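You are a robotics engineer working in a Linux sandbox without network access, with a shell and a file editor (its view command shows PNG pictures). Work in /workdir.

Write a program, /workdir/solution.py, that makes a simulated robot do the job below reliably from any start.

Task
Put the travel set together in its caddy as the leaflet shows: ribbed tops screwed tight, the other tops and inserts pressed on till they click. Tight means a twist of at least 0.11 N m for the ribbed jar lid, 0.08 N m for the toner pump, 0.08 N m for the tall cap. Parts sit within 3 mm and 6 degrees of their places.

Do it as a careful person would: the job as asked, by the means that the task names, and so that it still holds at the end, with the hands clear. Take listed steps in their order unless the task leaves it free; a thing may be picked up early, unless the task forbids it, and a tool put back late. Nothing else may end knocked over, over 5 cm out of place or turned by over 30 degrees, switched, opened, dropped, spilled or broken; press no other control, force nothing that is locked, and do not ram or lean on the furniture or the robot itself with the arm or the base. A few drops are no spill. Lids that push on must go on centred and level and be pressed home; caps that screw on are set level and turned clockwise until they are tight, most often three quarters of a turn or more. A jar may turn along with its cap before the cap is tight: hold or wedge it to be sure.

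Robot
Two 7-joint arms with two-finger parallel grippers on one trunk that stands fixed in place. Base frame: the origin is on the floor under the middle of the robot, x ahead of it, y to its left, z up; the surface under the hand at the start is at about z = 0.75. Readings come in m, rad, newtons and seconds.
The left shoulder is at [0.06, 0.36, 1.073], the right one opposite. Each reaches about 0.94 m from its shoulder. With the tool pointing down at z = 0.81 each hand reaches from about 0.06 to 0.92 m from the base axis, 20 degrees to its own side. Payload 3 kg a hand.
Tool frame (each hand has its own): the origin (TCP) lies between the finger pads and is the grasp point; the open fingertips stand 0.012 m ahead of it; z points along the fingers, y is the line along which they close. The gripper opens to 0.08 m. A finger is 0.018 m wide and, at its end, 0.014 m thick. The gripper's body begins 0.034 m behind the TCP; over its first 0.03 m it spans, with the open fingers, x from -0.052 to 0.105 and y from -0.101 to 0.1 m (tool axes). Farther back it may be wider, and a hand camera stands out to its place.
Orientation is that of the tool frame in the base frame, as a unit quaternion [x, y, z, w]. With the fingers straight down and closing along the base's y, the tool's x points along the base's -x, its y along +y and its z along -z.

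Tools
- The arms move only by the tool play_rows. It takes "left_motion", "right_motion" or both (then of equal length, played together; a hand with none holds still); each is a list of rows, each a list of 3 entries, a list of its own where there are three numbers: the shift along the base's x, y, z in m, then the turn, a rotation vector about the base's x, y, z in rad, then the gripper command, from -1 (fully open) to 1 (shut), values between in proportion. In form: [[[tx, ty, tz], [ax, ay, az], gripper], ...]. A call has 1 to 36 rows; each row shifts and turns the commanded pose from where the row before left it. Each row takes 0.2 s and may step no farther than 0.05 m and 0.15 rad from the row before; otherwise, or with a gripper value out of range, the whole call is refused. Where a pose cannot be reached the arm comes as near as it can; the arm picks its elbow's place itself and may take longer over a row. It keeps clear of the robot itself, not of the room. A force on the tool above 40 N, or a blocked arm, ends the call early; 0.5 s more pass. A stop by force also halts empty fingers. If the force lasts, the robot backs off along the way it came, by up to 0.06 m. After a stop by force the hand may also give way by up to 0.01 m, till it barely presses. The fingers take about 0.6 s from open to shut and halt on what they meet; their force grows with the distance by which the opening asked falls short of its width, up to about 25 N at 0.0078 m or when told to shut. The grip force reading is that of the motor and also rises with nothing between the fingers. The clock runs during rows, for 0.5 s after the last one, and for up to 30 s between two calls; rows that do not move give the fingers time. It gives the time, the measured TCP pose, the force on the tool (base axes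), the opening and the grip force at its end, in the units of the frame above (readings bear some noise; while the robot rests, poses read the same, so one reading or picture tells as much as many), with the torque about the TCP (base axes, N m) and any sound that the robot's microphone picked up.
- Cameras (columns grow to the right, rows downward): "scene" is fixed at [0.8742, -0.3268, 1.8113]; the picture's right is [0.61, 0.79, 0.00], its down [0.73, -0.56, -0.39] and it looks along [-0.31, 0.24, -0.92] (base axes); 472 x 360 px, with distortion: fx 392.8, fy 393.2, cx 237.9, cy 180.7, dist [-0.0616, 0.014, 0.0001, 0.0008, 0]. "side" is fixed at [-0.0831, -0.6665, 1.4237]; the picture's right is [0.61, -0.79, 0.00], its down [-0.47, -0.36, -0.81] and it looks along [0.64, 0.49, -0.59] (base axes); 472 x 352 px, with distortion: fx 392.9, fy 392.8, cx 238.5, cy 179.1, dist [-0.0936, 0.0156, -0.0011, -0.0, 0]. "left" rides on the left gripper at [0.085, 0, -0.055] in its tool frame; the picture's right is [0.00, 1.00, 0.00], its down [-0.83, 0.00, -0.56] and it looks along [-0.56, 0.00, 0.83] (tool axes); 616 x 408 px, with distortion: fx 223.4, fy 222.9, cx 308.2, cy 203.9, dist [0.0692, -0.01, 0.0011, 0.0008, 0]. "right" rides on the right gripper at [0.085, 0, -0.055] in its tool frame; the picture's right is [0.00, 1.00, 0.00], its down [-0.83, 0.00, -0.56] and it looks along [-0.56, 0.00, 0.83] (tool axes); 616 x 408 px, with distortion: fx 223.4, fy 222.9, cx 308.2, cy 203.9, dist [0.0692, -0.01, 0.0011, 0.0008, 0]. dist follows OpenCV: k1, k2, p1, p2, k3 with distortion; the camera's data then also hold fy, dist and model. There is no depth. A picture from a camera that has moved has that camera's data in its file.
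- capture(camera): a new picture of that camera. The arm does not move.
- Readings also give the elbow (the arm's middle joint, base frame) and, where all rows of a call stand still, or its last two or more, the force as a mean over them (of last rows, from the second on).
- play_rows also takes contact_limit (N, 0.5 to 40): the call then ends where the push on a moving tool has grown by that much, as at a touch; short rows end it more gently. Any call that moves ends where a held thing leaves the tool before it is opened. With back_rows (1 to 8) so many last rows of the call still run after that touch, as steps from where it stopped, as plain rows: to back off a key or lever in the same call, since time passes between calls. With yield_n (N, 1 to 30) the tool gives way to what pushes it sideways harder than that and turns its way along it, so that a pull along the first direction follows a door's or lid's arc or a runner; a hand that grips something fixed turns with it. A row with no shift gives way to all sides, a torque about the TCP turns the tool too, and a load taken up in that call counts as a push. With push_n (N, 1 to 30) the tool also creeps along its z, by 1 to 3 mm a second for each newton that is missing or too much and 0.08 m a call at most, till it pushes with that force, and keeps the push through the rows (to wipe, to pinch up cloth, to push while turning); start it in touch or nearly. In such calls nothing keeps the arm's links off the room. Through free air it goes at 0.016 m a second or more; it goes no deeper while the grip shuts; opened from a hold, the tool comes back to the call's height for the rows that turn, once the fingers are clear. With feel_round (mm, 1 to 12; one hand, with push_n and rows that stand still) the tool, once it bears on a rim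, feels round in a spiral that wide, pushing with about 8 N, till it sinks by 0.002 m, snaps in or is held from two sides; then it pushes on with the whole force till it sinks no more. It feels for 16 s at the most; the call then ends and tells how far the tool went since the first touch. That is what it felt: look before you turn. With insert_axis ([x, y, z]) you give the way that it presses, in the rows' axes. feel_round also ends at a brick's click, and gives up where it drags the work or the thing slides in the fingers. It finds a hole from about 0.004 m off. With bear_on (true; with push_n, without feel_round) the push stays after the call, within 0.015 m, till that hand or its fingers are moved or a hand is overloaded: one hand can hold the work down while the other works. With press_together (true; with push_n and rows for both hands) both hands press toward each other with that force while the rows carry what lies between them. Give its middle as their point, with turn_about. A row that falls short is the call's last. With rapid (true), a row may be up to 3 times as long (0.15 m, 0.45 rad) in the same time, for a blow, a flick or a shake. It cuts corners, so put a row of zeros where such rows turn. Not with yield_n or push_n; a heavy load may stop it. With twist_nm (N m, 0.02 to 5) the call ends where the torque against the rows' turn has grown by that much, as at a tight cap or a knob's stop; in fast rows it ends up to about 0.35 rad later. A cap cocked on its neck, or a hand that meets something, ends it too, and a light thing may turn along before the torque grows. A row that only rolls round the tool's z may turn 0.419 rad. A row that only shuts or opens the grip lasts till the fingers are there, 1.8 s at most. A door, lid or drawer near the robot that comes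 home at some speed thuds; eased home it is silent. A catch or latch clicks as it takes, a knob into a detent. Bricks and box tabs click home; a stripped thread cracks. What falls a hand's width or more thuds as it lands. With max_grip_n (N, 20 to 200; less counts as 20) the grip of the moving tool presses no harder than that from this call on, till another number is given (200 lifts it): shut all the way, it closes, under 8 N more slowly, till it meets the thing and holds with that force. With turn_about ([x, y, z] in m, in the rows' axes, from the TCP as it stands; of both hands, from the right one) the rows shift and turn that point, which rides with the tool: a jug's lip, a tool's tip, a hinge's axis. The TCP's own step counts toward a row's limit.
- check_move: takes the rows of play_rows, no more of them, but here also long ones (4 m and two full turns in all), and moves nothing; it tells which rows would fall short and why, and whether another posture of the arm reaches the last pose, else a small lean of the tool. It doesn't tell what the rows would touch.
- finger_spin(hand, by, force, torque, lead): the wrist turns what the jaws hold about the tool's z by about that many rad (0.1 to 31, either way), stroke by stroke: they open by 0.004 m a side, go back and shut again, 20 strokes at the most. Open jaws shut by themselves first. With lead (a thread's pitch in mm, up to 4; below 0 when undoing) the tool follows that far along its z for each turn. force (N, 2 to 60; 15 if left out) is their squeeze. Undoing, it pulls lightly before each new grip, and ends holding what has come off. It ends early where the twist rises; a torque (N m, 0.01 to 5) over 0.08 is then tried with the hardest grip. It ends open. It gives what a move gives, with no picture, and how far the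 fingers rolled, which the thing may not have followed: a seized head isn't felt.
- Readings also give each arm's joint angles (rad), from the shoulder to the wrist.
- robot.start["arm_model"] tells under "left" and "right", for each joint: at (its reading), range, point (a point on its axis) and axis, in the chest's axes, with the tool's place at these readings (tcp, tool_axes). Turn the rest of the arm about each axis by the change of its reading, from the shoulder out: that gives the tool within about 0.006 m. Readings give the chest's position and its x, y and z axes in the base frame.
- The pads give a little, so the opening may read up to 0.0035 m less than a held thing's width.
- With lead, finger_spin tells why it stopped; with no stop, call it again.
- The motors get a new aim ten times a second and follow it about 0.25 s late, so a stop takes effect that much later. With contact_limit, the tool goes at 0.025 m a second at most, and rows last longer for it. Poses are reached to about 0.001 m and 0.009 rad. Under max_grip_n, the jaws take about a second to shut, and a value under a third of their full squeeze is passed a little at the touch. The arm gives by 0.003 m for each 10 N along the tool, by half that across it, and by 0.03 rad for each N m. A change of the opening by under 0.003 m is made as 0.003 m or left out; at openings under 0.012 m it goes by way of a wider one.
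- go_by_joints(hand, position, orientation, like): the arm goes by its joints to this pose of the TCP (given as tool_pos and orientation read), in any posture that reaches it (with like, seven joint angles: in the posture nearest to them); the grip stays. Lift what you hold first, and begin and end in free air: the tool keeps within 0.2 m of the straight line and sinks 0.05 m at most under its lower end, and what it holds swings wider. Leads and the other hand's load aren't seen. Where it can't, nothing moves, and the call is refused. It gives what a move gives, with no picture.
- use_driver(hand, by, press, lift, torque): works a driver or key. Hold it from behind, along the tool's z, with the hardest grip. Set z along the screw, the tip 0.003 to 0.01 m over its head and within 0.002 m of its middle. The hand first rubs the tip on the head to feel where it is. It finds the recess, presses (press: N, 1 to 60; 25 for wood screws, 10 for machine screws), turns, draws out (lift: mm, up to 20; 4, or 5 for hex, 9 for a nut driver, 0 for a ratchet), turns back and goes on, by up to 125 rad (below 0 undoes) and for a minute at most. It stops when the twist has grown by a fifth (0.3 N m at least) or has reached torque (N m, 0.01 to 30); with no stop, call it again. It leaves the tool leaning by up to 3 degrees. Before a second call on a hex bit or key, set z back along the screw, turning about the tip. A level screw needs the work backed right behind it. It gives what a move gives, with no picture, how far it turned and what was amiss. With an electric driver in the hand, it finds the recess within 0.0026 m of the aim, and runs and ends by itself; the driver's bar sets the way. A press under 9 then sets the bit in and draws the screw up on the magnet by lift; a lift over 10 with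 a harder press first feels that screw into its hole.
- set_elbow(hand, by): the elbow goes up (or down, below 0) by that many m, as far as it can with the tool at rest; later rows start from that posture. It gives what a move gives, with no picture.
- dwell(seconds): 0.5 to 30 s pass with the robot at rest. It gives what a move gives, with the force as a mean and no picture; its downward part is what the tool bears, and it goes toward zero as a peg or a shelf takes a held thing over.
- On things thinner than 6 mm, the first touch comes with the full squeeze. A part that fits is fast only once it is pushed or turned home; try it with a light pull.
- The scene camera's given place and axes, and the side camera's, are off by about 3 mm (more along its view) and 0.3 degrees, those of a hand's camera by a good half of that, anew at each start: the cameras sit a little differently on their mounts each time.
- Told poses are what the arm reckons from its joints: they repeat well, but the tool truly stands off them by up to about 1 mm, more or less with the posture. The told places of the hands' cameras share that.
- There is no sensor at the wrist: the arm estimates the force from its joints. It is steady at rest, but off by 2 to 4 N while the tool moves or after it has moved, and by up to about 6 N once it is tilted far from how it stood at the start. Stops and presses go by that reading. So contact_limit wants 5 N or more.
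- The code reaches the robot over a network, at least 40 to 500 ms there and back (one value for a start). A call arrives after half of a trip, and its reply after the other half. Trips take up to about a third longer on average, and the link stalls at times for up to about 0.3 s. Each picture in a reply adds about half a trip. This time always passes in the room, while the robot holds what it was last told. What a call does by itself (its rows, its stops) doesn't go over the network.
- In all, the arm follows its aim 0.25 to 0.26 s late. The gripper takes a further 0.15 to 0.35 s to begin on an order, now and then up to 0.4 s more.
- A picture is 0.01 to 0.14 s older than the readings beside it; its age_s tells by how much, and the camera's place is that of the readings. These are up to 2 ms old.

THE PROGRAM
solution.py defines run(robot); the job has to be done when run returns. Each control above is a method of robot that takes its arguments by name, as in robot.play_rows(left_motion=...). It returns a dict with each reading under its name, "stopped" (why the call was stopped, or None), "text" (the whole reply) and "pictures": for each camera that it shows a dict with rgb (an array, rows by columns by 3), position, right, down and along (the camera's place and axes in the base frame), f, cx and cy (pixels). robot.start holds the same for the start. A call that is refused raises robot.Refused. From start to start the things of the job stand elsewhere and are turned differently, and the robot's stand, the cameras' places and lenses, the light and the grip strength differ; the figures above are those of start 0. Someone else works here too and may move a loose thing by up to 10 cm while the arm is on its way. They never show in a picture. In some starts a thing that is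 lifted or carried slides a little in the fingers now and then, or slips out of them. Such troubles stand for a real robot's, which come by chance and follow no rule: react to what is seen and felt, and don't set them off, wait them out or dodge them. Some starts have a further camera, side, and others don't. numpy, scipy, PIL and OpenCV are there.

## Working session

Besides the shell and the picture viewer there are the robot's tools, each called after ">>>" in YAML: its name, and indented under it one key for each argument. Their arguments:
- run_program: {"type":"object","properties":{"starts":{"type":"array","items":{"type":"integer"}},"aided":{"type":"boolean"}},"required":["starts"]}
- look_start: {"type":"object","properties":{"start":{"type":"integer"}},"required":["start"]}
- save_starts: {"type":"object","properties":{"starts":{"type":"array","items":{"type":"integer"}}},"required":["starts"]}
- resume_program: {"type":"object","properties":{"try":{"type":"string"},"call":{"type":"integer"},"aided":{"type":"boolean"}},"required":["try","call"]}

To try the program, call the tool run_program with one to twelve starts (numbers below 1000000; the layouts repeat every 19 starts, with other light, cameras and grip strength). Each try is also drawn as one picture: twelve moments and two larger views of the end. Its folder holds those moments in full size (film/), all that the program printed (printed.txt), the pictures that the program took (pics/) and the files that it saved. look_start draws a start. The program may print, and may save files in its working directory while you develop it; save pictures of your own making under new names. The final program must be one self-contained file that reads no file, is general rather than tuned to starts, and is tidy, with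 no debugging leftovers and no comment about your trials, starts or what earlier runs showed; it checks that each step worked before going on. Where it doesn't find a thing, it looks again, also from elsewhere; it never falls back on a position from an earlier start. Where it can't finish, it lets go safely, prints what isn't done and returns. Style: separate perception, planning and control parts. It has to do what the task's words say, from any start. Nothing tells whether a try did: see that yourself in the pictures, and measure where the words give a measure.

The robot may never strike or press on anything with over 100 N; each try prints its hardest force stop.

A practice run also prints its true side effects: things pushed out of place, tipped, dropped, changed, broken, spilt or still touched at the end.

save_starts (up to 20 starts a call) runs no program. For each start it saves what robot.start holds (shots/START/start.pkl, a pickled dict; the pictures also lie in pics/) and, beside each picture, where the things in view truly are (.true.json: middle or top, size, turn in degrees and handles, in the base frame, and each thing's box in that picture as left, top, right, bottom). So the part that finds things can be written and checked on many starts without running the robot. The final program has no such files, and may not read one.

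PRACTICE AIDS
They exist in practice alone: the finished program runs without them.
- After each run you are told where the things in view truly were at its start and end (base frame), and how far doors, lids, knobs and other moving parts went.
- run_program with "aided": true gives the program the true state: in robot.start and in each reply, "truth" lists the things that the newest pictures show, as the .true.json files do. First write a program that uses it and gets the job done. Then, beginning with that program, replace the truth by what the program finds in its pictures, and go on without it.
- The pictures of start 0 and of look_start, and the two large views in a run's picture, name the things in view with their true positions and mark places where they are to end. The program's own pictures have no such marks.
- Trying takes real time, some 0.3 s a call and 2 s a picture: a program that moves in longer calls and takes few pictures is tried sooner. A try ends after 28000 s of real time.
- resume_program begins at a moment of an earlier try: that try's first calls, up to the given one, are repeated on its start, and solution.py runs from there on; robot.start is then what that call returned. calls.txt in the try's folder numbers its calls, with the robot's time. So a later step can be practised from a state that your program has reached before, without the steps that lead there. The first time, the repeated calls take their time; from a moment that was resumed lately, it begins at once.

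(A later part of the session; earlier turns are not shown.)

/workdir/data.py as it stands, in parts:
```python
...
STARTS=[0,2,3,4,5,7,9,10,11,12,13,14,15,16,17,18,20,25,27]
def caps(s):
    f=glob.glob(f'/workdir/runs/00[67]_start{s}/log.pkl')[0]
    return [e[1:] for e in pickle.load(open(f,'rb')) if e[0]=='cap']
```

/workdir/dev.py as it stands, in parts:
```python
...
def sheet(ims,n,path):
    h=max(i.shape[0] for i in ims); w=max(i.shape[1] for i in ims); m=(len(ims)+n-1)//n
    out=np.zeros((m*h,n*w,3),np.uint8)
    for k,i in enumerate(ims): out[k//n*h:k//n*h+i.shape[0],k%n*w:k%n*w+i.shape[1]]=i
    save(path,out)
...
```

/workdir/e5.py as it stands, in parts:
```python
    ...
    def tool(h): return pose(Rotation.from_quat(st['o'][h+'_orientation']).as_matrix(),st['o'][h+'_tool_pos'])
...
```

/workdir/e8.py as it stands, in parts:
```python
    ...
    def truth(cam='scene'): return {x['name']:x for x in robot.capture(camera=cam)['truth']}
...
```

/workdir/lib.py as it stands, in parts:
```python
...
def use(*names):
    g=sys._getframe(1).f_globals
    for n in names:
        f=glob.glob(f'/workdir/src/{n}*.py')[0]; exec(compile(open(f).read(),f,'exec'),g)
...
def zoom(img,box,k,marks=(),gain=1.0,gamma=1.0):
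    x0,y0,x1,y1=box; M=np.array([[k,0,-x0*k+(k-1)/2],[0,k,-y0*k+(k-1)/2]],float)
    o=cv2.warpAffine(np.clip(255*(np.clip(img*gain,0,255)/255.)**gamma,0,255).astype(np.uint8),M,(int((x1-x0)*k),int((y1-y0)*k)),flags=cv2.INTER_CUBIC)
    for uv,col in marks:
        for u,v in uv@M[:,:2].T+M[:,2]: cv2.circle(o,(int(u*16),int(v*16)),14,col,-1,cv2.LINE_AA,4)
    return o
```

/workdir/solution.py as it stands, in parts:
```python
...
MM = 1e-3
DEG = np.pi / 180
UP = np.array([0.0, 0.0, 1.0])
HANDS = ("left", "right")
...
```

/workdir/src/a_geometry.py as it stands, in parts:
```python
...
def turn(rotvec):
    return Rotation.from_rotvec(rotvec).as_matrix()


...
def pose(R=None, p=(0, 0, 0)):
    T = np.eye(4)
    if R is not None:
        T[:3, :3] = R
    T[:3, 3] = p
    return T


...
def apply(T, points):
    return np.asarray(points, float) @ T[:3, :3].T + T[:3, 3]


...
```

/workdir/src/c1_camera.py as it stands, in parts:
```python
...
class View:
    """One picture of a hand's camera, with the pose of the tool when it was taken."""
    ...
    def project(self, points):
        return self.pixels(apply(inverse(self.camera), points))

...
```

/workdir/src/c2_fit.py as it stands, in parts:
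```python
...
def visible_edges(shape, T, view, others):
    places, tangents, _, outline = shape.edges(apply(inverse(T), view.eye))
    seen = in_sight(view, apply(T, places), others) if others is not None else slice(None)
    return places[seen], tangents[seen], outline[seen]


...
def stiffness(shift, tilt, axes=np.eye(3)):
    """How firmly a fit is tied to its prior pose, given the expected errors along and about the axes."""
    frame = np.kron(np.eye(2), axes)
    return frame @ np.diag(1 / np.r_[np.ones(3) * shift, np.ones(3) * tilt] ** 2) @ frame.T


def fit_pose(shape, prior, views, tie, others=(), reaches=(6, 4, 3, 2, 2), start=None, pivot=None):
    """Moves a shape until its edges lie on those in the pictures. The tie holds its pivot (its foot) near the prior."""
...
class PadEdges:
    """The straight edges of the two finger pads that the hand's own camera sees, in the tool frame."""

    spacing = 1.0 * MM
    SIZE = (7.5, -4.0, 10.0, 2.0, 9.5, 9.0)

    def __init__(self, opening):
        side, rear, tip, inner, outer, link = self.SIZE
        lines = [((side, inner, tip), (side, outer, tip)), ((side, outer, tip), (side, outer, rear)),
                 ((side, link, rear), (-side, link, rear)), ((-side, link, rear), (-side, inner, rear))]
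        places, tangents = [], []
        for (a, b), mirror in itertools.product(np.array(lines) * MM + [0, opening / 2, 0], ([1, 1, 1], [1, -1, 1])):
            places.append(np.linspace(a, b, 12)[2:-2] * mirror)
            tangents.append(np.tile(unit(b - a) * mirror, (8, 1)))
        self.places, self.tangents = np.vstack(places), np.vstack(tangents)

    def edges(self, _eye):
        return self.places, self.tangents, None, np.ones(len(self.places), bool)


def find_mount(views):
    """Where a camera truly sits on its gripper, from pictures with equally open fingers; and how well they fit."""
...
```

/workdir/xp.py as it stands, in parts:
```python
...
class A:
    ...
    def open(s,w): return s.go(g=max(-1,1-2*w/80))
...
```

```bash
cd /workdir && cat lib.py lib_truth.py data.py dev.py base.py t_pad.py mk.sh; cat t.py
```

```text
import sys,glob,json,pickle,time
def use(*names):
    g=sys._getframe(1).f_globals
    for n in names:
        f=glob.glob(f'/workdir/src/{n}*.py')[0]; exec(compile(open(f).read(),f,'exec'),g)
import numpy as np, cv2
np.set_printoptions(linewidth=200,suppress=True,precision=2)
from data import *
from lib_truth import truth
from dev import save,sheet
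def loadpic(path):
    p=json.load(open(path[:-4]+'.json')); p['rgb']=cv2.imread(path)[...,::-1].copy(); return p
def zoom(img,box,k,marks=(),gain=1.0,gamma=1.0):
    x0,y0,x1,y1=box; M=np.array([[k,0,-x0*k+(k-1)/2],[0,k,-y0*k+(k-1)/2]],float)
    o=cv2.warpAffine(np.clip(255*(np.clip(img*gain,0,255)/255.)**gamma,0,255).astype(np.uint8),M,(int((x1-x0)*k),int((y1-y0)*k)),flags=cv2.INTER_CUBIC)
    for uv,col in marks:
        for u,v in uv@M[:,:2].T+M[:,2]: cv2.circle(o,(int(u*16),int(v*16)),14,col,-1,cv2.LINE_AA,4)
    return o
import json,glob
def truth(s):
    T={}
    for f in sorted(glob.glob(f'/workdir/shots/{s}/pics/*.true.json')):
        for t in json.load(open(f))['things']: T[t['name']]=t
    return T
import pickle,glob,os
STARTS=[0,2,3,4,5,7,9,10,11,12,13,14,15,16,17,18,20,25,27]
def caps(s):
    f=glob.glob(f'/workdir/runs/00[67]_start{s}/log.pkl')[0]
    return [e[1:] for e in pickle.load(open(f,'rb')) if e[0]=='cap']
from base import *
import json,glob
def load(path):
    p=json.load(open(path[:-4]+'.json')); p['rgb']=cv2.imread(path)[...,::-1].copy(); return Cam(p)
def save(path,rgb): cv2.imwrite(path,np.ascontiguousarray(rgb[...,::-1]))
def sheet(ims,n,path):
    h=max(i.shape[0] for i in ims); w=max(i.shape[1] for i in ims); m=(len(ims)+n-1)//n
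    out=np.zeros((m*h,n*w,3),np.uint8)
    for k,i in enumerate(ims): out[k//n*h:k//n*h+i.shape[0],k%n*w:k%n*w+i.shape[1]]=i
    save(path,out)
def virt(c,P,half,size=300,up=(0,0,1),gain=1.0):
    """rectified crop looking at P, half-width in m at P"""
    P=np.array(P,float); z=P-c.pos; D=np.linalg.norm(z); z/=D
    x=np.cross(z,up); 
    if np.linalg.norm(x)<1e-3: x=np.cross(z,[1,0,0])
    x/=np.linalg.norm(x); y=np.cross(z,x)
    g=(np.arange(size)+.5)/size*2-1; X,Y=np.meshgrid(g*half,g*half)
    uv=c.project(P+X[...,None]*x+Y[...,None]*y).astype(np.float32)
    return cv2.convertScaleAbs(cv2.remap(c.rgb,uv[...,0],uv[...,1],cv2.INTER_CUBIC),alpha=gain)
def planeview(c,O,ex,ey,xr,yr,ppm=4,grid=10,gain=1.5):
    """resample on the plane O+x*ex+y*ey (mm ranges), y up, with ticks"""
    xs=np.arange(xr[0]*ppm,xr[1]*ppm)/ppm; ys=np.arange(yr[1]*ppm,yr[0]*ppm,-1)/ppm
    X,Y=np.meshgrid(xs,ys); uv=c.project(np.array(O)+X[...,None]*np.array(ex)/1000+Y[...,None]*np.array(ey)/1000).astype(np.float32)
    im=cv2.convertScaleAbs(cv2.remap(c.rgb,uv[...,0],uv[...,1],cv2.INTER_CUBIC),alpha=gain); ov=im.copy()
    for x in range(int(np.ceil(xr[0]/grid))*grid,xr[1],grid):
        u=int((x-xr[0])*ppm); cv2.line(ov,(u,0),(u,im.shape[0]),(255,255,0),1)
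        if x%(2*grid)==0: cv2.putText(im,str(x),(u+1,10),0,0.35,(255,255,0),1); cv2.putText(ov,str(x),(u+1,10),0,0.35,(255,255,0),1)
    for y in range(int(np.ceil(yr[0]/grid))*grid,yr[1],grid):
        v=int((yr[1]-y)*ppm); cv2.line(ov,(0,v),(im.shape[1],v),(255,255,0),1)
        if y%(2*grid)==0: cv2.putText(im,str(y),(0,v-1),0,0.35,(255,255,0),1); cv2.putText(ov,str(y),(0,v-1),0,0.35,(255,255,0),1)
    return cv2.addWeighted(im,0.75,ov,0.25,0)
def ortho(c,z=0.753,xr=(0.1,1.0),yr=(-0.75,0.65),res=0.002):
    xs=np.arange(xr[1],xr[0],-res); ys=np.arange(yr[1],yr[0],-res); Y,X=np.meshgrid(ys,xs)
    P=np.stack([X,Y,X*0+z],-1); q=(P-c.pos)@c.R.T; ok=(q[...,2]>0.02)&(np.hypot(q[...,0],q[...,1])<1.7*q[...,2])
    uv=c.project(P).astype(np.float32); uv[~ok]=-10
    return cv2.remap(c.rgb,uv[...,0],uv[...,1],cv2.INTER_LINEAR)
import numpy as np, cv2, pickle
from scipy.spatial.transform import Rotation as Rot
class Cam:
    def __init__(s,p):
        s.rgb=p.get('rgb'); s.pos=np.array(p['position'],float)
        R=np.array([p['right'],p['down'],p['along']],float); u,_,v=np.linalg.svd(R); s.R=u@v
        s.K=np.array([[p['f'],0,p['cx']],[0,p.get('fy',p['f']),p['cy']],[0,0,1.]]); s.dist=np.array(p.get('dist',np.zeros(5)),float)
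    def project(s,P):
        P=np.asarray(P,float); q=(P.reshape(-1,3)-s.pos)@s.R.T
        uv,_=cv2.projectPoints(q,np.zeros(3),np.zeros(3),s.K,s.dist); return uv.reshape(P.shape[:-1]+(2,))
    def ray(s,uv):
        uv=np.asarray(uv,float); n=cv2.undistortPointsIter(uv.reshape(-1,1,2),s.K,s.dist,None,None,(3,30,1e-9)).reshape(-1,2)
        d=np.c_[n,np.ones(len(n))]@s.R; d/=np.linalg.norm(d,axis=1)[:,None]; return d.reshape(uv.shape[:-1]+(3,))
    def onz(s,uv,z):
        d=s.ray(uv); return s.pos+d*((z-s.pos[2])/d[...,2])[...,None]
DOWN=Rot.from_quat([0,1,0,0])
def ori(yaw=0,pitch=0):
    return Rot.from_euler('z',yaw,degrees=True)*Rot.from_euler('y',pitch,degrees=True)*DOWN
class Arm:
    def __init__(s,robot,hand):
        s.r=robot; s.h=hand; s.g=-1; s.take(robot.start)
    def take(s,o):
        s.o=o; s.p=np.array(o[s.h+'_tool_pos']); s.R=Rot.from_quat(o[s.h+'_orientation']); return o
    def rows(s,p,R,g,step=0.04,rstep=0.14):
        d=np.array(p)-s.p; w=(R*s.R.inv()).as_rotvec()
        n=max(1,int(np.ceil(max(np.linalg.norm(d)/step,np.linalg.norm(w)/rstep))))
        return [[list(map(float,d/n)),list(map(float,w/n)),g] for _ in range(n)]
    def go(s,p=None,R=None,g=None,step=0.04,rstep=0.14,**kw):
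        p=s.p if p is None else p; R=s.R if R is None else R
        if g is not None: s.g=g
        rows=s.rows(p,R,s.g,step,rstep)
        for i in range(0,len(rows),36):
            o=s.take(s.r.play_rows(**{s.h+'_motion':rows[i:i+36]},**kw))
            if o['stopped']: print('stopped',o['stopped']); break
        return o
    def look_from(s,cpos,R):
        return s.go(np.array(cpos)-R.apply([0.085,0,-0.055]),R)
def tri(obs):
    A=np.zeros((3,3));b=np.zeros(3)
    for c,uv in obs:
        r=c.ray(uv);M=np.eye(3)-np.outer(r,r);A+=M;b+=M@c.pos
    return np.linalg.solve(A,b)
from lib import *
t=time.time(); use('a_','b1','b2','b3','c1','c2'); print('load',time.time()-t)
from scipy.optimize import minimize
D={}
for s in STARTS:
    C=caps(s)
    for h in HANDS:
        V=[View(p,h,0.08) for hh,tag,o,p in C if hh==h and o[h+'_width']>0.07 and tag!='calib']
        v=V[0]; v.image=np.mean([w.rgb for w in V],0).astype(np.float32); D[s,h]=v
def resid():
    R=[];Ms=[]
    for k,v in D.items():
        M,sup=find_mount([v]); w=copy.copy(v); w.tool=np.eye(4); w.mount=M; P=PadEdges(0.08)
        gap,c,slope,_=match_edges(w,P.places,P.tangents,3); d=inverse(CAMERA_MOUNT)@M
        Ms.append(np.r_[d[:3,3]*1000,rotvec_of(d[:3,:3])*1000,sup]); R.append((gap,slope,c))
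    return R,np.array(Ms)

I=[0,1,2,4,5]
for it in range(6):
    R,Ms=resid(); base=np.array(PadEdges.SIZE); P0=PadEdges(0.08).places; dP=[]
    for i in I:
        z=base.copy(); z[i]+=0.1; PadEdges.SIZE=z; dP.append((PadEdges(0.08).places-P0)/0.1)
    A=np.zeros((5,5)); b=np.zeros(5)
    for (g,sl,c),m in zip(R,Ms):
        J=np.stack([(sl*d).sum(1) for d in dP],1); Jm=-sl@CAMERA_MOUNT[:3,:3]*MM; w=1/(1+(g/(3 if it<2 else 0.7))**2)**2/0.3**2/4
        Hm=(Jm.T*w)@Jm+np.eye(3)/1.7**2; B=(J.T*w)@Jm; gm=(Jm.T*w)@g-m[:3]/1.7**2
        A+=(J.T*w)@J-B@np.linalg.solve(Hm,B.T); b+=(J.T*w)@g-B@np.linalg.solve(Hm,gm)
    base[I]+=np.linalg.solve(A,b); PadEdges.SIZE=base
    print(base,'mean',Ms.mean(0),'sd',Ms.std(0),'minsup',Ms[:,6].min().round(2),'edges',np.median(np.array([g for g,_,_ in R]).reshape(-1,8,8),(0,2)))
print(np.sqrt(np.diag(np.linalg.inv(A))))
#!/bin/bash
cat "$@" > solution.py
exec(open('t_pad.py').read().split('def resid')[0])
ims=[]
for k in list(D)[:6]:
    v=D[k]; M,sup=find_mount([v]); w=copy.copy(v); w.tool=np.eye(4); w.mount=M; P=PadEdges(0.08)
    ims.append(zoom(v.image,(160,250,240,330),5,[(w.project(P.places),(255,0,0))],gain=2,gamma=0.7))
sheet(ims,3,'tmp/a.png')
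```

```bash
cd /workdir && sed -i 's/SIZE = (7.5, -4.0, 10.0, 2.0, 9.5, 9.0)/SIZE = (5.2, -4.26, 12.75, 2.0, 11.37, 8.94)/' src/c2_fit.py && python t.py && cat calib1.py xp.py
```

```text
load 0.36386823654174805
# bundle adjustment of the mount on the caddy's edges (development only)
import sys
exec(''.join(open(f'/workdir/src/{n}.py').read() for n in ('a_geometry','b1_shapes','c1_camera')))
from data import *
from lib_truth import truth
from scipy.optimize import least_squares
np.set_printoptions(linewidth=200,suppress=True,precision=2)
def caddy(g):
    W=lambda r,c,core=0: Lathe([(r,3),(r,24),(r+3,24)][::1],core=(core,core),centre=c,hollow=True)
    L=[Lathe([(0,0),(4,0),(4,24),(0,24)],core=(101,64))]
    for (x,y,r,c) in g: L.append(W(r,(x,y),c))
    return L
G=np.array([(-68,34,7,12),(0,34,18.5,0),(68,34,20,0),(-68,-34,9,16),(0,-34,11,0),(68,-34,13,0)],float)
def wellpts(G):
    P=[];Tn=[];I=[]
    for k,(x,y,r,c) in enumerate(G):
        l=Lathe([(r,0),(r,1)],core=(c,c),centre=(x,y)); b,w=l.perimeter(G0[k,2]*MM,2.5*MM) if 0 else Lathe([(r,0),(r,1)],core=(G0[k,3],)*2).perimeter(G0[k,2]*MM,2.5*MM)
        b=b*(c/G0[k,3] if c else 1)+[x*MM,y*MM]
        P.append(np.c_[b+r*MM*w,np.full(len(w),24*MM)]); Tn.append(np.c_[w,0*w[:,0]]); I+= [k]*len(w)
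    return np.vstack(P),np.vstack(Tn),np.array(I)
G0=G.copy()
def measure(v,T,G,reach):
    P,Nn,I=wellpts(G); W=apply(T,P); Nw=Nn@T[:3,:3].T; uv=v.project(W); t=unit(v.project(W+0.1*MM*np.cross(UP,Nw))-uv); n=t[:,::-1]*[1,-1]
    ok=v.framed(uv,10)&((uv[:,1]<250)|((abs(uv[:,0]-308)<75)&(uv[:,1]<370)))
    off,_,c=edge_profiles(v.rgb.astype(np.float32),uv,n,reach); pk,at=edge_peaks(off,c); j=(pk*np.exp(-0.5*(at/reach*1.5)**2)).argmax(1); i=np.arange(len(j))
    ok&=pk[i,j]>0.05
    near=((v.eye-W)*Nw).sum(1)/np.linalg.norm(v.eye-W,axis=1)
    return ok,uv+at[i,j,None]*n,n,near
def ba(s,hand,G=G):
    V=[View(p,h,o[h+'_width']) for h,tag,o,p in caps(s) if h==hand and tag=='calib' and o[h+'_width']>0.07]
    t=truth(s%19)['travel caddy']; T0=pose(turn(t['yaw']*DEG*UP),[*t['centre'][:2],0.75])
    def unpack(x): return CAMERA_MOUNT@pose(turn(x[3:6]*MM),x[:3]*MM), pose(turn(x[9:12]*MM)@T0[:3,:3],T0[:3,3]+x[6:9]*MM)
    x=np.zeros(12); P=wellpts(G)[0]
    for reach in (10,8,5,3,2,2):
        M,T=unpack(x)
        for v in V: v.mount=M
        ms=[measure(v,T,G,reach) for v in V]
        def f(x):
            M,T=unpack(x); r=[]
            for v,(ok,q,n,near) in zip(V,ms):
                v.mount=M; r.append(((v.project(apply(T,P[ok]))-q[ok])*n[ok]).sum(1))
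            return np.r_[np.concatenate(r),x[:3]/3,x[3:6]/3,x[6:9]/5,x[9:11]/1.5]
        r=least_squares(f,x,loss='soft_l1',f_scale=max(0.3,reach/6)); x=r.x
    return x,V,ms,unpack(x),np.median(np.abs(r.fun))
if __name__=='__main__':
  for it in range(2):
    R=[]
    for s in STARTS[:9]:
        for h in HANDS:
            x,V,ms,(M,T),e=ba(s,h,G); R.append((V,ms,M,T))
            if it==1: print(s,h,len(V),x,round(e,2))
    def f(y):
        g=G0.copy(); g[:,:3]=y[:18].reshape(6,3); g[[0,3],3]=y[18:20]; P,Nn,_=wellpts(g); r=[]
        for V,ms,M,T in R:
            for v,(ok,q,n,near) in zip(V,ms):
                v.mount=M; Q=P-Nn*MM*(y[20]*near+y[21]*np.abs(near))[:,None]*0
                r.append(((v.project(apply(T,Q[ok]))-q[ok])*n[ok]).sum(1))
        return np.concatenate(r)
    y=least_squares(f,np.r_[G[:,:3].ravel(),G[[0,3],3],0,0],loss='soft_l1',f_scale=0.3).x
    G=G0.copy(); G[:,:3]=y[:18].reshape(6,3); G[[0,3],3]=y[18:20]; print(G)
import pickle
class A:
    def __init__(s,robot,h):
        s.r=robot; s.h=h; s.g=-1; s.take(robot.start); s.c=s.T.copy()
    def take(s,o):
        if o.get('heard'): print('HEARD',o['heard'],o['time_s'])
        s.o=o; h=s.h; s.T=pose(Rotation.from_quat(o[h+'_orientation']).as_matrix(),o[h+'_tool_pos']); s.F=np.array(o[h+'_wrist_force']); s.M=np.array(o[h+'_torque']); s.w=o[h+'_width']; return o
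    def extra(s):
        return ' | '.join(l for l in s.o['text'].split('\n') if not l.startswith(('left_','right_','chest','time_s','left joints','right joints','stops so far')))
    def say(s,tag):
        print('%s t=%.0f p=%s cz=%.1f yaw=%.1f F=%s Mz=%.2f w=%.1f %s'%(tag,s.o['time_s'],np.round(s.T[:3,3]*1000,1),s.c[2,3]*1000,heading(-s.T[:3,0])/DEG,s.F,s.M[2],s.w*1000,s.extra()))
    def play(s,rows,**kw):
        o=s.take(s.r.play_rows(**{s.h+'_motion':rows},**kw))
        if o['stopped'] or 'push_n' in kw or 'yield_n' in kw: s.c=s.T.copy()
        return o
    def go(s,p=None,R=None,g=None,step=0.045,rstep=0.14,hold=0,**kw):
        G=pose(s.c[:3,:3] if R is None else R,s.c[:3,3] if p is None else p)
        if g is not None: s.g=g
        d=G[:3,3]-s.c[:3,3]; w=rotvec_of(G[:3,:3]@s.c[:3,:3].T); n=max(1,int(np.ceil(max(np.linalg.norm(d)/step,np.linalg.norm(w)/rstep))))
        rows=[[(d/n).tolist(),(w/n).tolist(),s.g]]*n+[[[0,0,0],[0,0,0],s.g]]*hold; s.c=G
        for i in range(0,len(rows),36):
            o=s.play(rows[i:i+36],**kw)
            if o['stopped']: s.say('STOP'); break
        return o
    def jump(s,p,R,q7=None):
        if not hasattr(s,'K'): o=s.r.start; s.K=Kinematics(o['arm_model'][s.h],pose(np.array(o['chest axes']).T,o['chest position']))
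        T=pose(R,p); q0=np.array(s.o[s.h+'_joint angles']); c=s.K.postures(T,q0)
        q=min(c,key=lambda q:0.2*np.abs(q-q0).max()+6*max(0,0.4-s.K.slack(q))+1.5*abs(q[2]))
        s.take(s.r.go_by_joints(hand=s.h,position=T[:3,3].tolist(),orientation=Rotation.from_matrix(R).as_quat().tolist(),like=q.tolist())); s.c=T
    def by(s,d,**kw): return s.go(s.c[:3,3]+np.array(d)*MM,**kw)
    def open(s,w): return s.go(g=max(-1,1-2*w/80))
    def pick(s,p,z,yaw,w,lean=0,grip=20,up=0.93):
        s.go([p[0],p[1],up],pointing_down(yaw*DEG,lean*DEG),g=max(-1,1-2*(w+16)/80)); s.go([p[0],p[1],z],step=0.03)
        s.go(g=1,max_grip_n=grip); s.go(); s.say('picked'); s.go([p[0],p[1],up])
    def profile(s,tag,n,step=1.0,fmax=15):
        s.go(hold=2); F0=s.F[2]; out=[]
        for i in range(n):
            s.by([0,0,-step],hold=2); out.append('%.1f:%.1f%s'%(s.T[2,3]*1000,s.F[2]-F0,s.extra()[:80]))
            if s.F[2]-F0>fmax or s.o['stopped']: break
        print(tag,' '.join(out)); s.say('  end')
    def leave(s,w,up=0.93):
        s.open(w+12); s.go([*s.c[:2,3],up])
CAD=pose(turn(-92.4*DEG*UP),[0.5794,-0.1665,0.75])
def well(x,y): return apply(CAD,[x*MM,y*MM,0])
W=dict(toner=well(-68,34),roller=well(0,34),talc=well(68,34),jar=well(-68,-34),balm=well(0,-34),brush=well(68,-34))
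```

View /workdir/tmp/a.png

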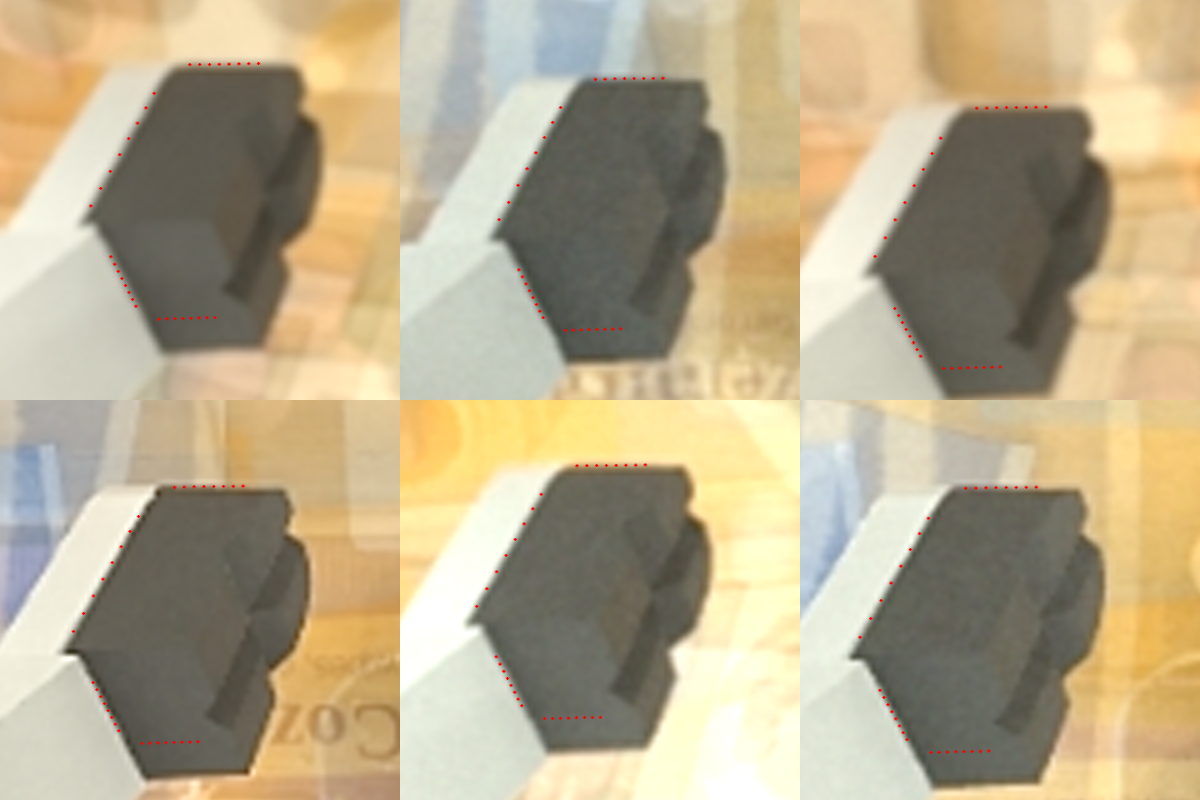

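```bash
cd /workdir && python - <<'E'
import re
s=open('src/c2_fit.py').read()
s=s.replace('SIZE = (5.2, -4.26, 12.75, 2.0, 11.37, 8.94)','SIZE = (7.5, -4.0, 12.0, 2.0, 10.5, 9.0, -4.6)')
s=s.replace('side, rear, tip, inner, outer, link = self.SIZE','side, rear, tip, inner, outer, link, far = self.SIZE')
s=s.replace('((-side, link, rear), (-side, inner, rear))]','((-side, link, far), (-side, inner, far))]')
open('src/c2_fit.py','w').write(s)
s=open('t_pad.py').read()
s=s.replace('I=[0,1,2,4,5]','I=[2,4,5,6]').replace('np.zeros((5,5))','np.zeros((4,4))').replace('b=np.zeros(5)','b=np.zeros(4)')
open('t_pad.py','w').write(s)
E
python t_pad.py
```

```text
load 0.34963274002075195
[ 7.5  -4.   11.69  2.   10.2   8.74 -5.01] mean [ 0.11 -0.91  0.05  0.08  0.02  0.06  0.86] sd [1.08 1.15 1.75 0.06 0.09 0.79 0.07] minsup 0.57 edges [ 0.06 -0.1   0.03 -0.02 -0.44  0.65  0.52 -0.35]
[ 7.5  -4.   11.37  2.   10.1   8.92 -5.31] mean [ 0.09 -0.56  0.29  0.04 -0.01 -0.16  0.98] sd [1.06 1.17 1.78 0.06 0.18 1.45 0.05] minsup 0.78 edges [ 0.03 -0.02 -0.01 -0.02 -0.01  0.05  0.04 -0.04]
[ 7.5  -4.   11.37  2.   10.1   8.92 -5.32] mean [ 0.09 -0.32  0.22  0.02 -0.02 -0.16  0.98] sd [1.05 1.17 1.79 0.06 0.18 1.45 0.04] minsup 0.78 edges [ 0.01 -0.01 -0.02 -0.01  0.03  0.01  0.   -0.  ]
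[ 7.5  -4.   11.36  2.   10.1   8.92 -5.32] mean [ 0.09 -0.32  0.22  0.02 -0.02 -0.16  0.98] sd [1.05 1.17 1.79 0.06 0.18 1.45 0.04] minsup 0.78 edges [ 0.01 -0.   -0.01 -0.01  0.02  0.02 -0.    0.  ]
[ 7.5  -4.   11.37  2.   10.1   8.92 -5.32] mean [ 0.09 -0.32  0.22  0.02 -0.02 -0.16  0.98] sd [1.05 1.17 1.79 0.06 0.18 1.45 0.04] minsup 0.78 edges [ 0.   -0.   -0.02 -0.02  0.02  0.03  0.   -0.  ]
[ 7.5  -4.   11.36  2.   10.1   8.92 -5.32] mean [ 0.09 -0.32  0.22  0.02 -0.02 -0.16  0.98] sd [1.05 1.17 1.79 0.06 0.18 1.45 0.04] minsup 0.78 edges [ 0.   -0.   -0.01 -0.02  0.02  0.03 -0.   -0.  ]
[0.29 0.17 0.23 0.25]
```

```bash
cd /workdir && sed -i 's/SIZE = (7.5, -4.0, 12.0, 2.0, 10.5, 9.0, -4.6)/SIZE = (7.5, -4.0, 11.2, 2.0, 10.1, 8.92, -5.5)/' src/c2_fit.py && cat > t_val.py <<'E'
from lib import *
use('a_','b1','b2','b3','c1','c2')
S=SHAPES['caddy']; A=[];B=[]
for s in STARTS:
    C=caps(s); t=truth(s%19)['travel caddy']; T0=pose(turn(t['yaw']*DEG*UP),[*t['centre'][:2],0.75])
    for h in HANDS:
        V=[View(p,h,0.08) for hh,tag,o,p in C if hh==h and o[h+'_width']>0.07 and tag!='calib']
        M,sup=find_mount(V)
        W=[View(p,h,o[h+'_width']) for hh,tag,o,p in C if hh==h and tag=='calib' and o[h+'_width']>0.07]
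        out=[]
        for mount in (CAMERA_MOUNT,M):
            P=[]
            for w in W:
                w.mount=mount
                f=fit_pose(S,T0,[w],stiffness(5*MM,[0.001,0.001,0.03]),reaches=(10,7,5,3,2,2,2))
                P.append(np.r_[(f.pose[:3,3]-T0[:3,3])/MM,f.support,(w.tool[:3,:3].T@(f.pose[:3,3]-T0[:3,3]))/MM])
            P=np.array(P); out.append(P)
        print(s,h,len(W),'raw sd',out[0][:,:3].std(0),'cal mean',out[1][:,:3].mean(0),'sd',out[1][:,:3].std(0),'sup',out[1][:,3].min().round(2))
        A.append(out[1][:,:3].std(0)); 
        for w,p in zip(W,out[1]): B.append(np.r_[w.tool[:3,:3].T@(p[:3]-out[1][:,:3].mean(0))])
print(np.median(A,0), np.mean(B,0))
E
python t_val.py
```

```text
0 left 4 raw sd [0.69 0.21 0.25] cal mean [-0.03  0.26 -3.25] sd [0.17 0.38 0.25] sup 0.82
0 right 5 raw sd [0.75 1.43 0.21] cal mean [-0.68  0.61 -3.86] sd [0.19 0.57 0.21] sup 0.83
2 left 5 raw sd [1.39 1.63 0.23] cal mean [ 0.15  0.83 -2.99] sd [0.3  0.38 0.23] sup 0.81
2 right 5 raw sd [1.23 1.17 0.29] cal mean [ 1.17  0.49 -3.62] sd [0.48 0.48 0.28] sup 0.82
3 left 5 raw sd [0.71 0.36 0.25] cal mean [ 0.25  0.11 -3.66] sd [0.34 0.43 0.25] sup 0.82
3 right 5 raw sd [0.56 0.52 0.37] cal mean [ 1.7  -1.08 -3.71] sd [0.4  0.59 0.37] sup 0.81
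4 left 5 raw sd [0.79 0.76 0.11] cal mean [-0.87 -1.27 -3.06] sd [0.33 0.27 0.11] sup 0.79
4 right 5 raw sd [1.47 1.39 0.37] cal mean [-1.5  -0.47 -3.64] sd [0.57 0.68 0.37] sup 0.79
5 left 5 raw sd [1.67 1.5  0.34] cal mean [ 1.41  0.92 -4.13] sd [0.19 0.59 0.41] sup 0.77
5 right 5 raw sd [0.47 0.73 0.36] cal mean [ 0.88 -0.79 -2.9 ] sd [0.25 0.3  0.36] sup 0.81
7 left 5 raw sd [0.94 1.13 0.18] cal mean [ 0.88 -0.68 -2.88] sd [0.52 0.32 0.18] sup 0.85
7 right 5 raw sd [0.16 0.29 0.37] cal mean [ 0.02 -1.31 -3.18] sd [0.2  0.43 0.37] sup 0.85
9 left 5 raw sd [1.94 1.94 0.34] cal mean [ 0.04  0.93 -3.11] sd [0.23 0.25 0.35] sup 0.81
9 right 5 raw sd [0.14 0.18 0.46] cal mean [ 0.65  1.38 -3.58] sd [0.55 0.58 0.46] sup 0.81
10 left 5 raw sd [2.51 2.32 0.32] cal mean [-0.21 -0.79 -3.72] sd [0.24 0.61 0.31] sup 0.82
10 right 5 raw sd [0.23 0.26 0.68] cal mean [ 0.69  0.58 -2.72] sd [0.43 0.43 0.68] sup 0.8
11 left 5 raw sd [0.59 0.47 0.17] cal mean [ 1.35  0.74 -2.68] sd [0.67 0.57 0.17] sup 0.78
11 right 5 raw sd [0.67 0.9  0.66] cal mean [ 1.32  0.6  -3.65] sd [0.47 0.68 0.65] sup 0.82
12 left 5 raw sd [0.22 0.38 0.36] cal mean [-1.29  0.89 -3.14] sd [0.53 0.3  0.35] sup 0.83
12 right 3 raw sd [1.78 0.92 0.11] cal mean [-0.72  1.14 -3.6 ] sd [0.27 0.09 0.11] sup 0.86Traceback (most recent call last):
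  File "/workdir/t_val.py", line 18, in <module>
    print(s,h,len(W),'raw sd',out[0][:,:3].std(0),'cal mean',out[1][:,:3].mean(0),'sd',out[1][:,:3].std(0),'sup',out[1][:,3].min().round(2))
                              ~~~~~~^^^^^^
IndexError: too many indices for array: array is 1-dimensional, but 2 were indexed
```

```bash
cd /workdir && cat > t.py <<'E'
from lib import *
use('a_','b1','b2','b3','c1','c2')
S=SHAPES['caddy']; s=0;h='right'
C=caps(s); t=truth(s%19)['travel caddy']; print(t); T0=pose(turn(t['yaw']*DEG*UP),[*t['centre'][:2],0.75])
V=[View(p,h,0.08) for hh,tag,o,p in C if hh==h and o[h+'_width']>0.07 and tag!='calib']
M,sup=find_mount(V)
W=[View(p,h,o[h+'_width'],M) for hh,tag,o,p in C if hh==h and tag=='calib' and o[h+'_width']>0.07]
f=fit_pose(S,T0,W,stiffness(5*MM,[0.001,0.001,0.03]),reaches=(10,7,5,3,2,2,2)); print(f.pose[:3,3]*1000,f.support)
ims=[]
for w in W[:4]:
    print(w.eye)
    P=apply(f.pose,visible_edges(S,f.pose,w,())[0]); uv=w.project(P); c=uv.mean(0).astype(int)
    ims.append(zoom(w.image,(c[0]-150,c[1]-120,c[0]+150,c[1]+120),2.5,[(uv,(255,0,0))]))
sheet(ims,2,'tmp/a.png')
E
python t.py
```

```text
{'name': 'travel caddy', 'centre': [0.58, -0.167, 0.762], 'size': [0.21, 0.136, 0.024], 'yaw': -92.0, 'tilt': 0, 'foot_top_z': [0.75, 0.774], 'box': [197, 168, 288, 229]}
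[ 579.35 -166.11  746.31] 0.7713937867168286
[ 0.59 -0.08  0.92]
[ 0.49 -0.11  0.92]
[ 0.49 -0.21  0.92]
[ 0.58 -0.25  0.92]
```

View /workdir/tmp/a.png

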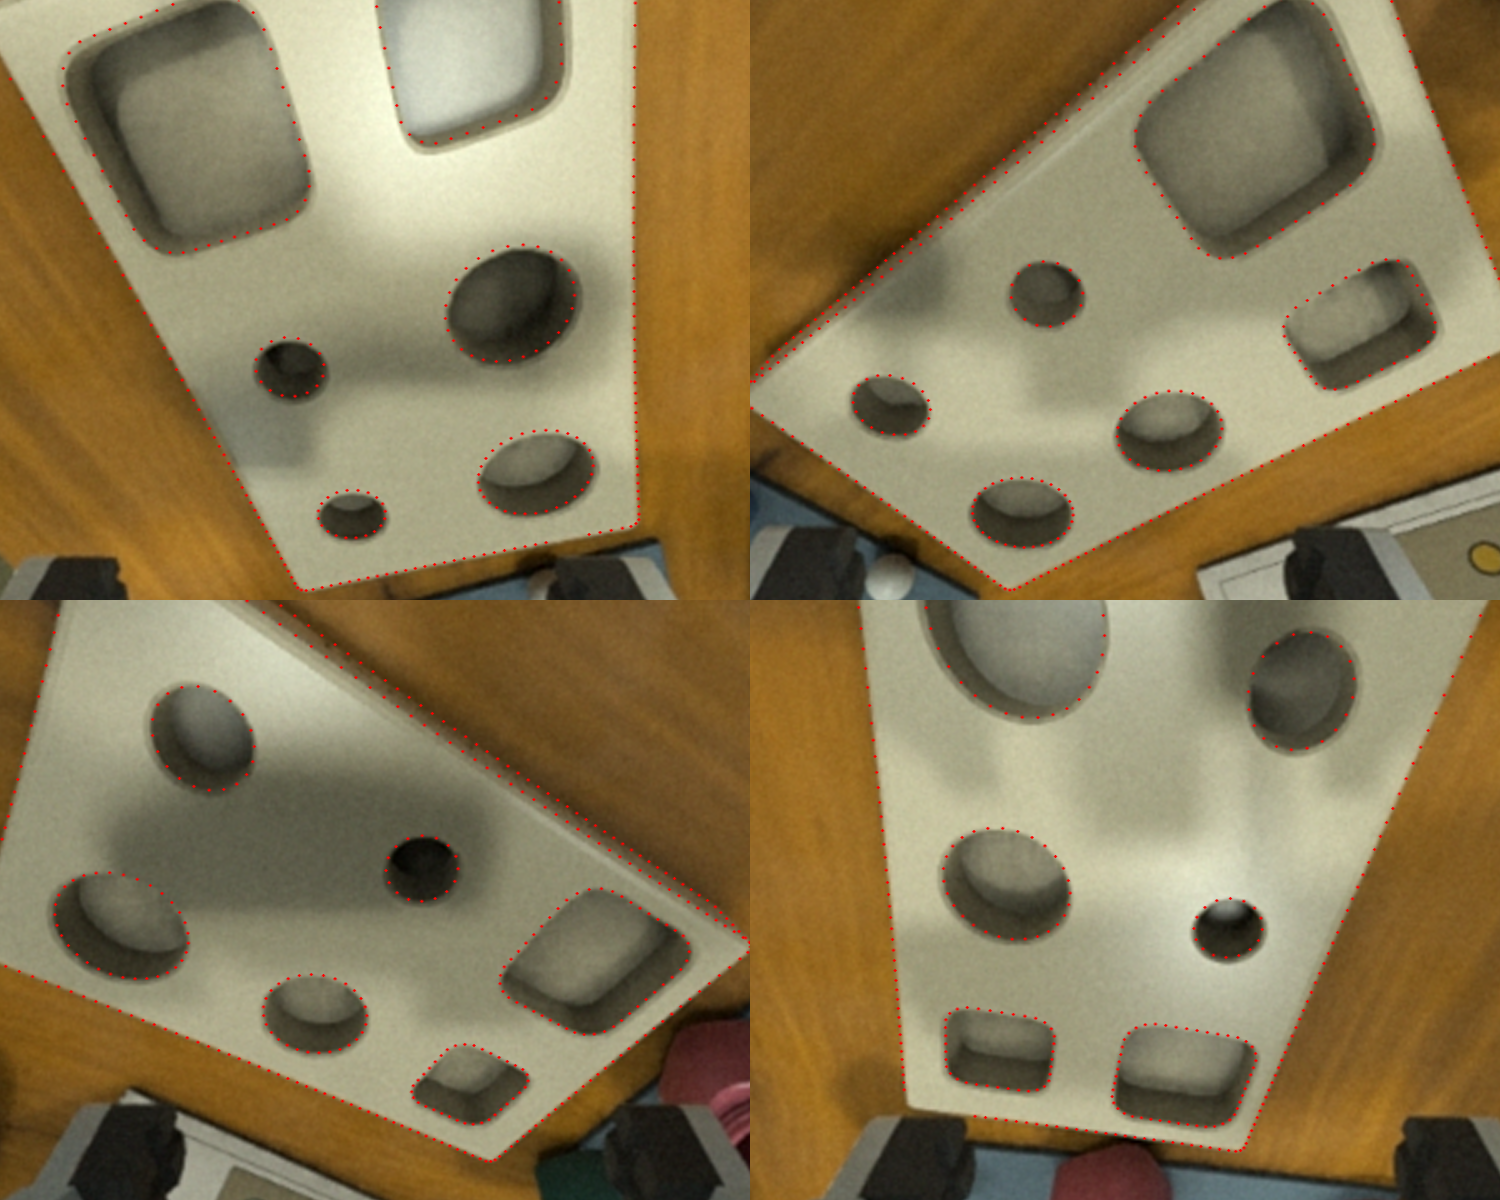

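```bash
cd /workdir && cat e5.py | head -60 && cat > t.py <<'E'
from lib import *
C=caps(0)
for h,tag,o,p in C: print(h,tag,np.array(p['position']),np.array(p['along']))
ims=[p['rgb'] for h,tag,o,p in C if tag!='calib']
sheet(ims[:12],3,'tmp/a.png')
E
python t.py
```

```text
import pickle
def run(robot):
    o=robot.start; chest=pose(np.array(o['chest axes']).T,o['chest position'])
    K={h:Kinematics(o['arm_model'][h],chest) for h in HANDS}; log=[]
    st={'o':o}
    def tool(h): return pose(Rotation.from_quat(st['o'][h+'_orientation']).as_matrix(),st['o'][h+'_tool_pos'])
    def go(h,T):
        q0=np.array(st['o'][h+'_joint angles']); c=K[h].postures(T,q0)
        if not c: print('no ik',T[:3,3]); return False
        q=min(c,key=lambda q:np.abs(q-q0).max()+6*max(0,0.25-K[h].slack(q))+0.5*abs(q[2])); t=st['o']['time_s']
        try: st['o']=robot.go_by_joints(hand=h,position=T[:3,3].tolist(),orientation=Rotation.from_matrix(T[:3,:3]).as_quat().tolist(),like=q.tolist())
        except robot.Refused as e: print('refused',e); return False
        o=st['o']; log.append(('go',h,q0,q,T,t,o))
        if o['stopped']: print(o['stopped'])
        return True
    def cap(h,tag):
        o=robot.capture(camera=h); p=o['pictures'][h]; log.append(('cap',h,tag,st['o'],p)); return p
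    def cam(c,R): return pose(R,np.array(c)-R@[0.085,0,-0.055])
    def grip(h,g):
        st['o']=robot.play_rows(**{h+'_motion':[[[0,0,0],[0,0,0],g]]})
    Q=pointing_down(0,20*DEG); mats={}
    X,Y=np.meshgrid(np.arange(0.15,0.9,0.005),np.arange(-0.7,0.6,0.005),indexing='ij')
    for h,sg in zip(HANDS,(1,-1)):
        go(h,cam([0.38,-0.04+sg*0.28,1.17],Q)); p=cap(h,'over')
        R=np.array([p['right'],p['down'],p['along']]); Km=np.array([[p['f'],0,p['cx']],[0,p['fy'],p['cy']],[0,0,1]])
        uv=cv2.projectPoints((np.stack([X,Y,X*0+0.756],-1).reshape(-1,3)-p['position'])@R.T,np.zeros(3),np.zeros(3),Km,p['dist'])[0].reshape(X.shape+(2,)).astype(np.float32)
        im=np.log(cv2.remap(cv2.GaussianBlur(p['rgb'],(0,0),1),uv[...,0],uv[...,1],cv2.INTER_LINEAR).astype(np.float32)+2)
        br=im[...,2]-im[...,0]; s=cv2.blur(((br>0.08)&(br<0.8)).astype(np.float32),(54,48))*(Y*sg>0.0)
        i=np.unravel_index(s.argmax(),s.shape); mats[h]=np.array([X[i],Y[i],0.75])
    cad=np.array(o['truth'][0]['centre']); cad[2]=0.75
    P=np.array([t['centre'] for t in o['truth'][1:]]); mats['left']=np.r_[P[P[:,1]>cad[1],:2].mean(0),0.75]; mats['right']=mats['left']-[0,0.56,0]
    go('right',pose(pointing_down(),[0.42,-0.58,1.06]))
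    for h,sg in zip(HANDS,(1,-1)):
        for dx,dy,z,yaw,lean in ((-0.10,0.13,0.24,-20,10),(0.07,0.10,0.25,0,30),(0.07,-0.10,0.25,0,30),(-0.10,-0.10,0.24,10,10),(-0.06,-0.26,0.24,0,15)):
            c=mats[h]+[dx,sg*dy,z]; c[0]=max(c[0],0.25)
            if go(h,cam(c,pointing_down(sg*yaw*DEG,lean*DEG))): cap(h,'survey')
        if o['truth'][0]['centre'][0]>0.45 and CALIB:
            for yaw in (-110,-40,30,100):
                if go(h,pose(pointing_down(yaw*DEG),cad+[-0.02,0,0.115])): cap(h,'calib')
            go(h,pose(pointing_down(0),cad+[0.0,0,0.2])); cap(h,'calib')
            for g in (0,0.7):
                grip(h,g); cap(h,'calib')
            grip(h,-1)
        go(h,pose(pointing_down(),[0.42,sg*0.58,1.06]))
    pickle.dump(log,open('log.pkl','wb'))
left over [0.38 0.24 1.17] [ 0.25  0.   -0.97]
right over [ 0.38 -0.32  1.17] [ 0.25  0.   -0.97]
left survey [0.45 0.24 0.99] [ 0.39 -0.14 -0.91]
left survey [0.62 0.21 1.  ] [ 0.07  0.   -1.  ]
left survey [0.62 0.02 1.  ] [ 0.07  0.   -1.  ]
left survey [0.45 0.02 0.99] [ 0.4   0.07 -0.91]
left survey [ 0.49 -0.14  0.99] [ 0.33  0.   -0.94]
left calib [ 0.59 -0.09  0.92] [-0.19 -0.53 -0.83]
left calib [ 0.49 -0.11  0.92] [ 0.43 -0.36 -0.83]
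left calib [ 0.49 -0.21  0.92] [ 0.49  0.28 -0.83]
left calib [ 0.49 -0.17  1.  ] [ 0.56 -0.   -0.83]
left calib [ 0.49 -0.17  1.  ] [ 0.56 -0.   -0.83]
left calib [ 0.49 -0.17  1.  ] [ 0.56 -0.   -0.83]
right survey [ 0.44 -0.58  0.99] [ 0.39  0.14 -0.91]
right survey [ 0.61 -0.55  1.  ] [ 0.07 -0.   -1.  ]
right survey [ 0.61 -0.35  1.  ] [ 0.07 -0.   -1.  ]
right survey [ 0.45 -0.35  0.99] [ 0.4  -0.07 -0.91]
right survey [ 0.49 -0.19  0.99] [ 0.33  0.   -0.94]
right calib [ 0.59 -0.09  0.92] [-0.19 -0.53 -0.82]
right calib [ 0.49 -0.11  0.92] [ 0.43 -0.36 -0.83]
right calib [ 0.49 -0.21  0.92] [ 0.49  0.28 -0.83]
right calib [ 0.57 -0.25  0.92] [-0.1   0.55 -0.83]
right calib [ 0.5  -0.17  1.01] [ 0.56  0.   -0.83]
right calib [ 0.5  -0.17  1.01] [ 0.56  0.   -0.83]
right calib [ 0.5  -0.17  1.01] [ 0.56  0.   -0.83]
```

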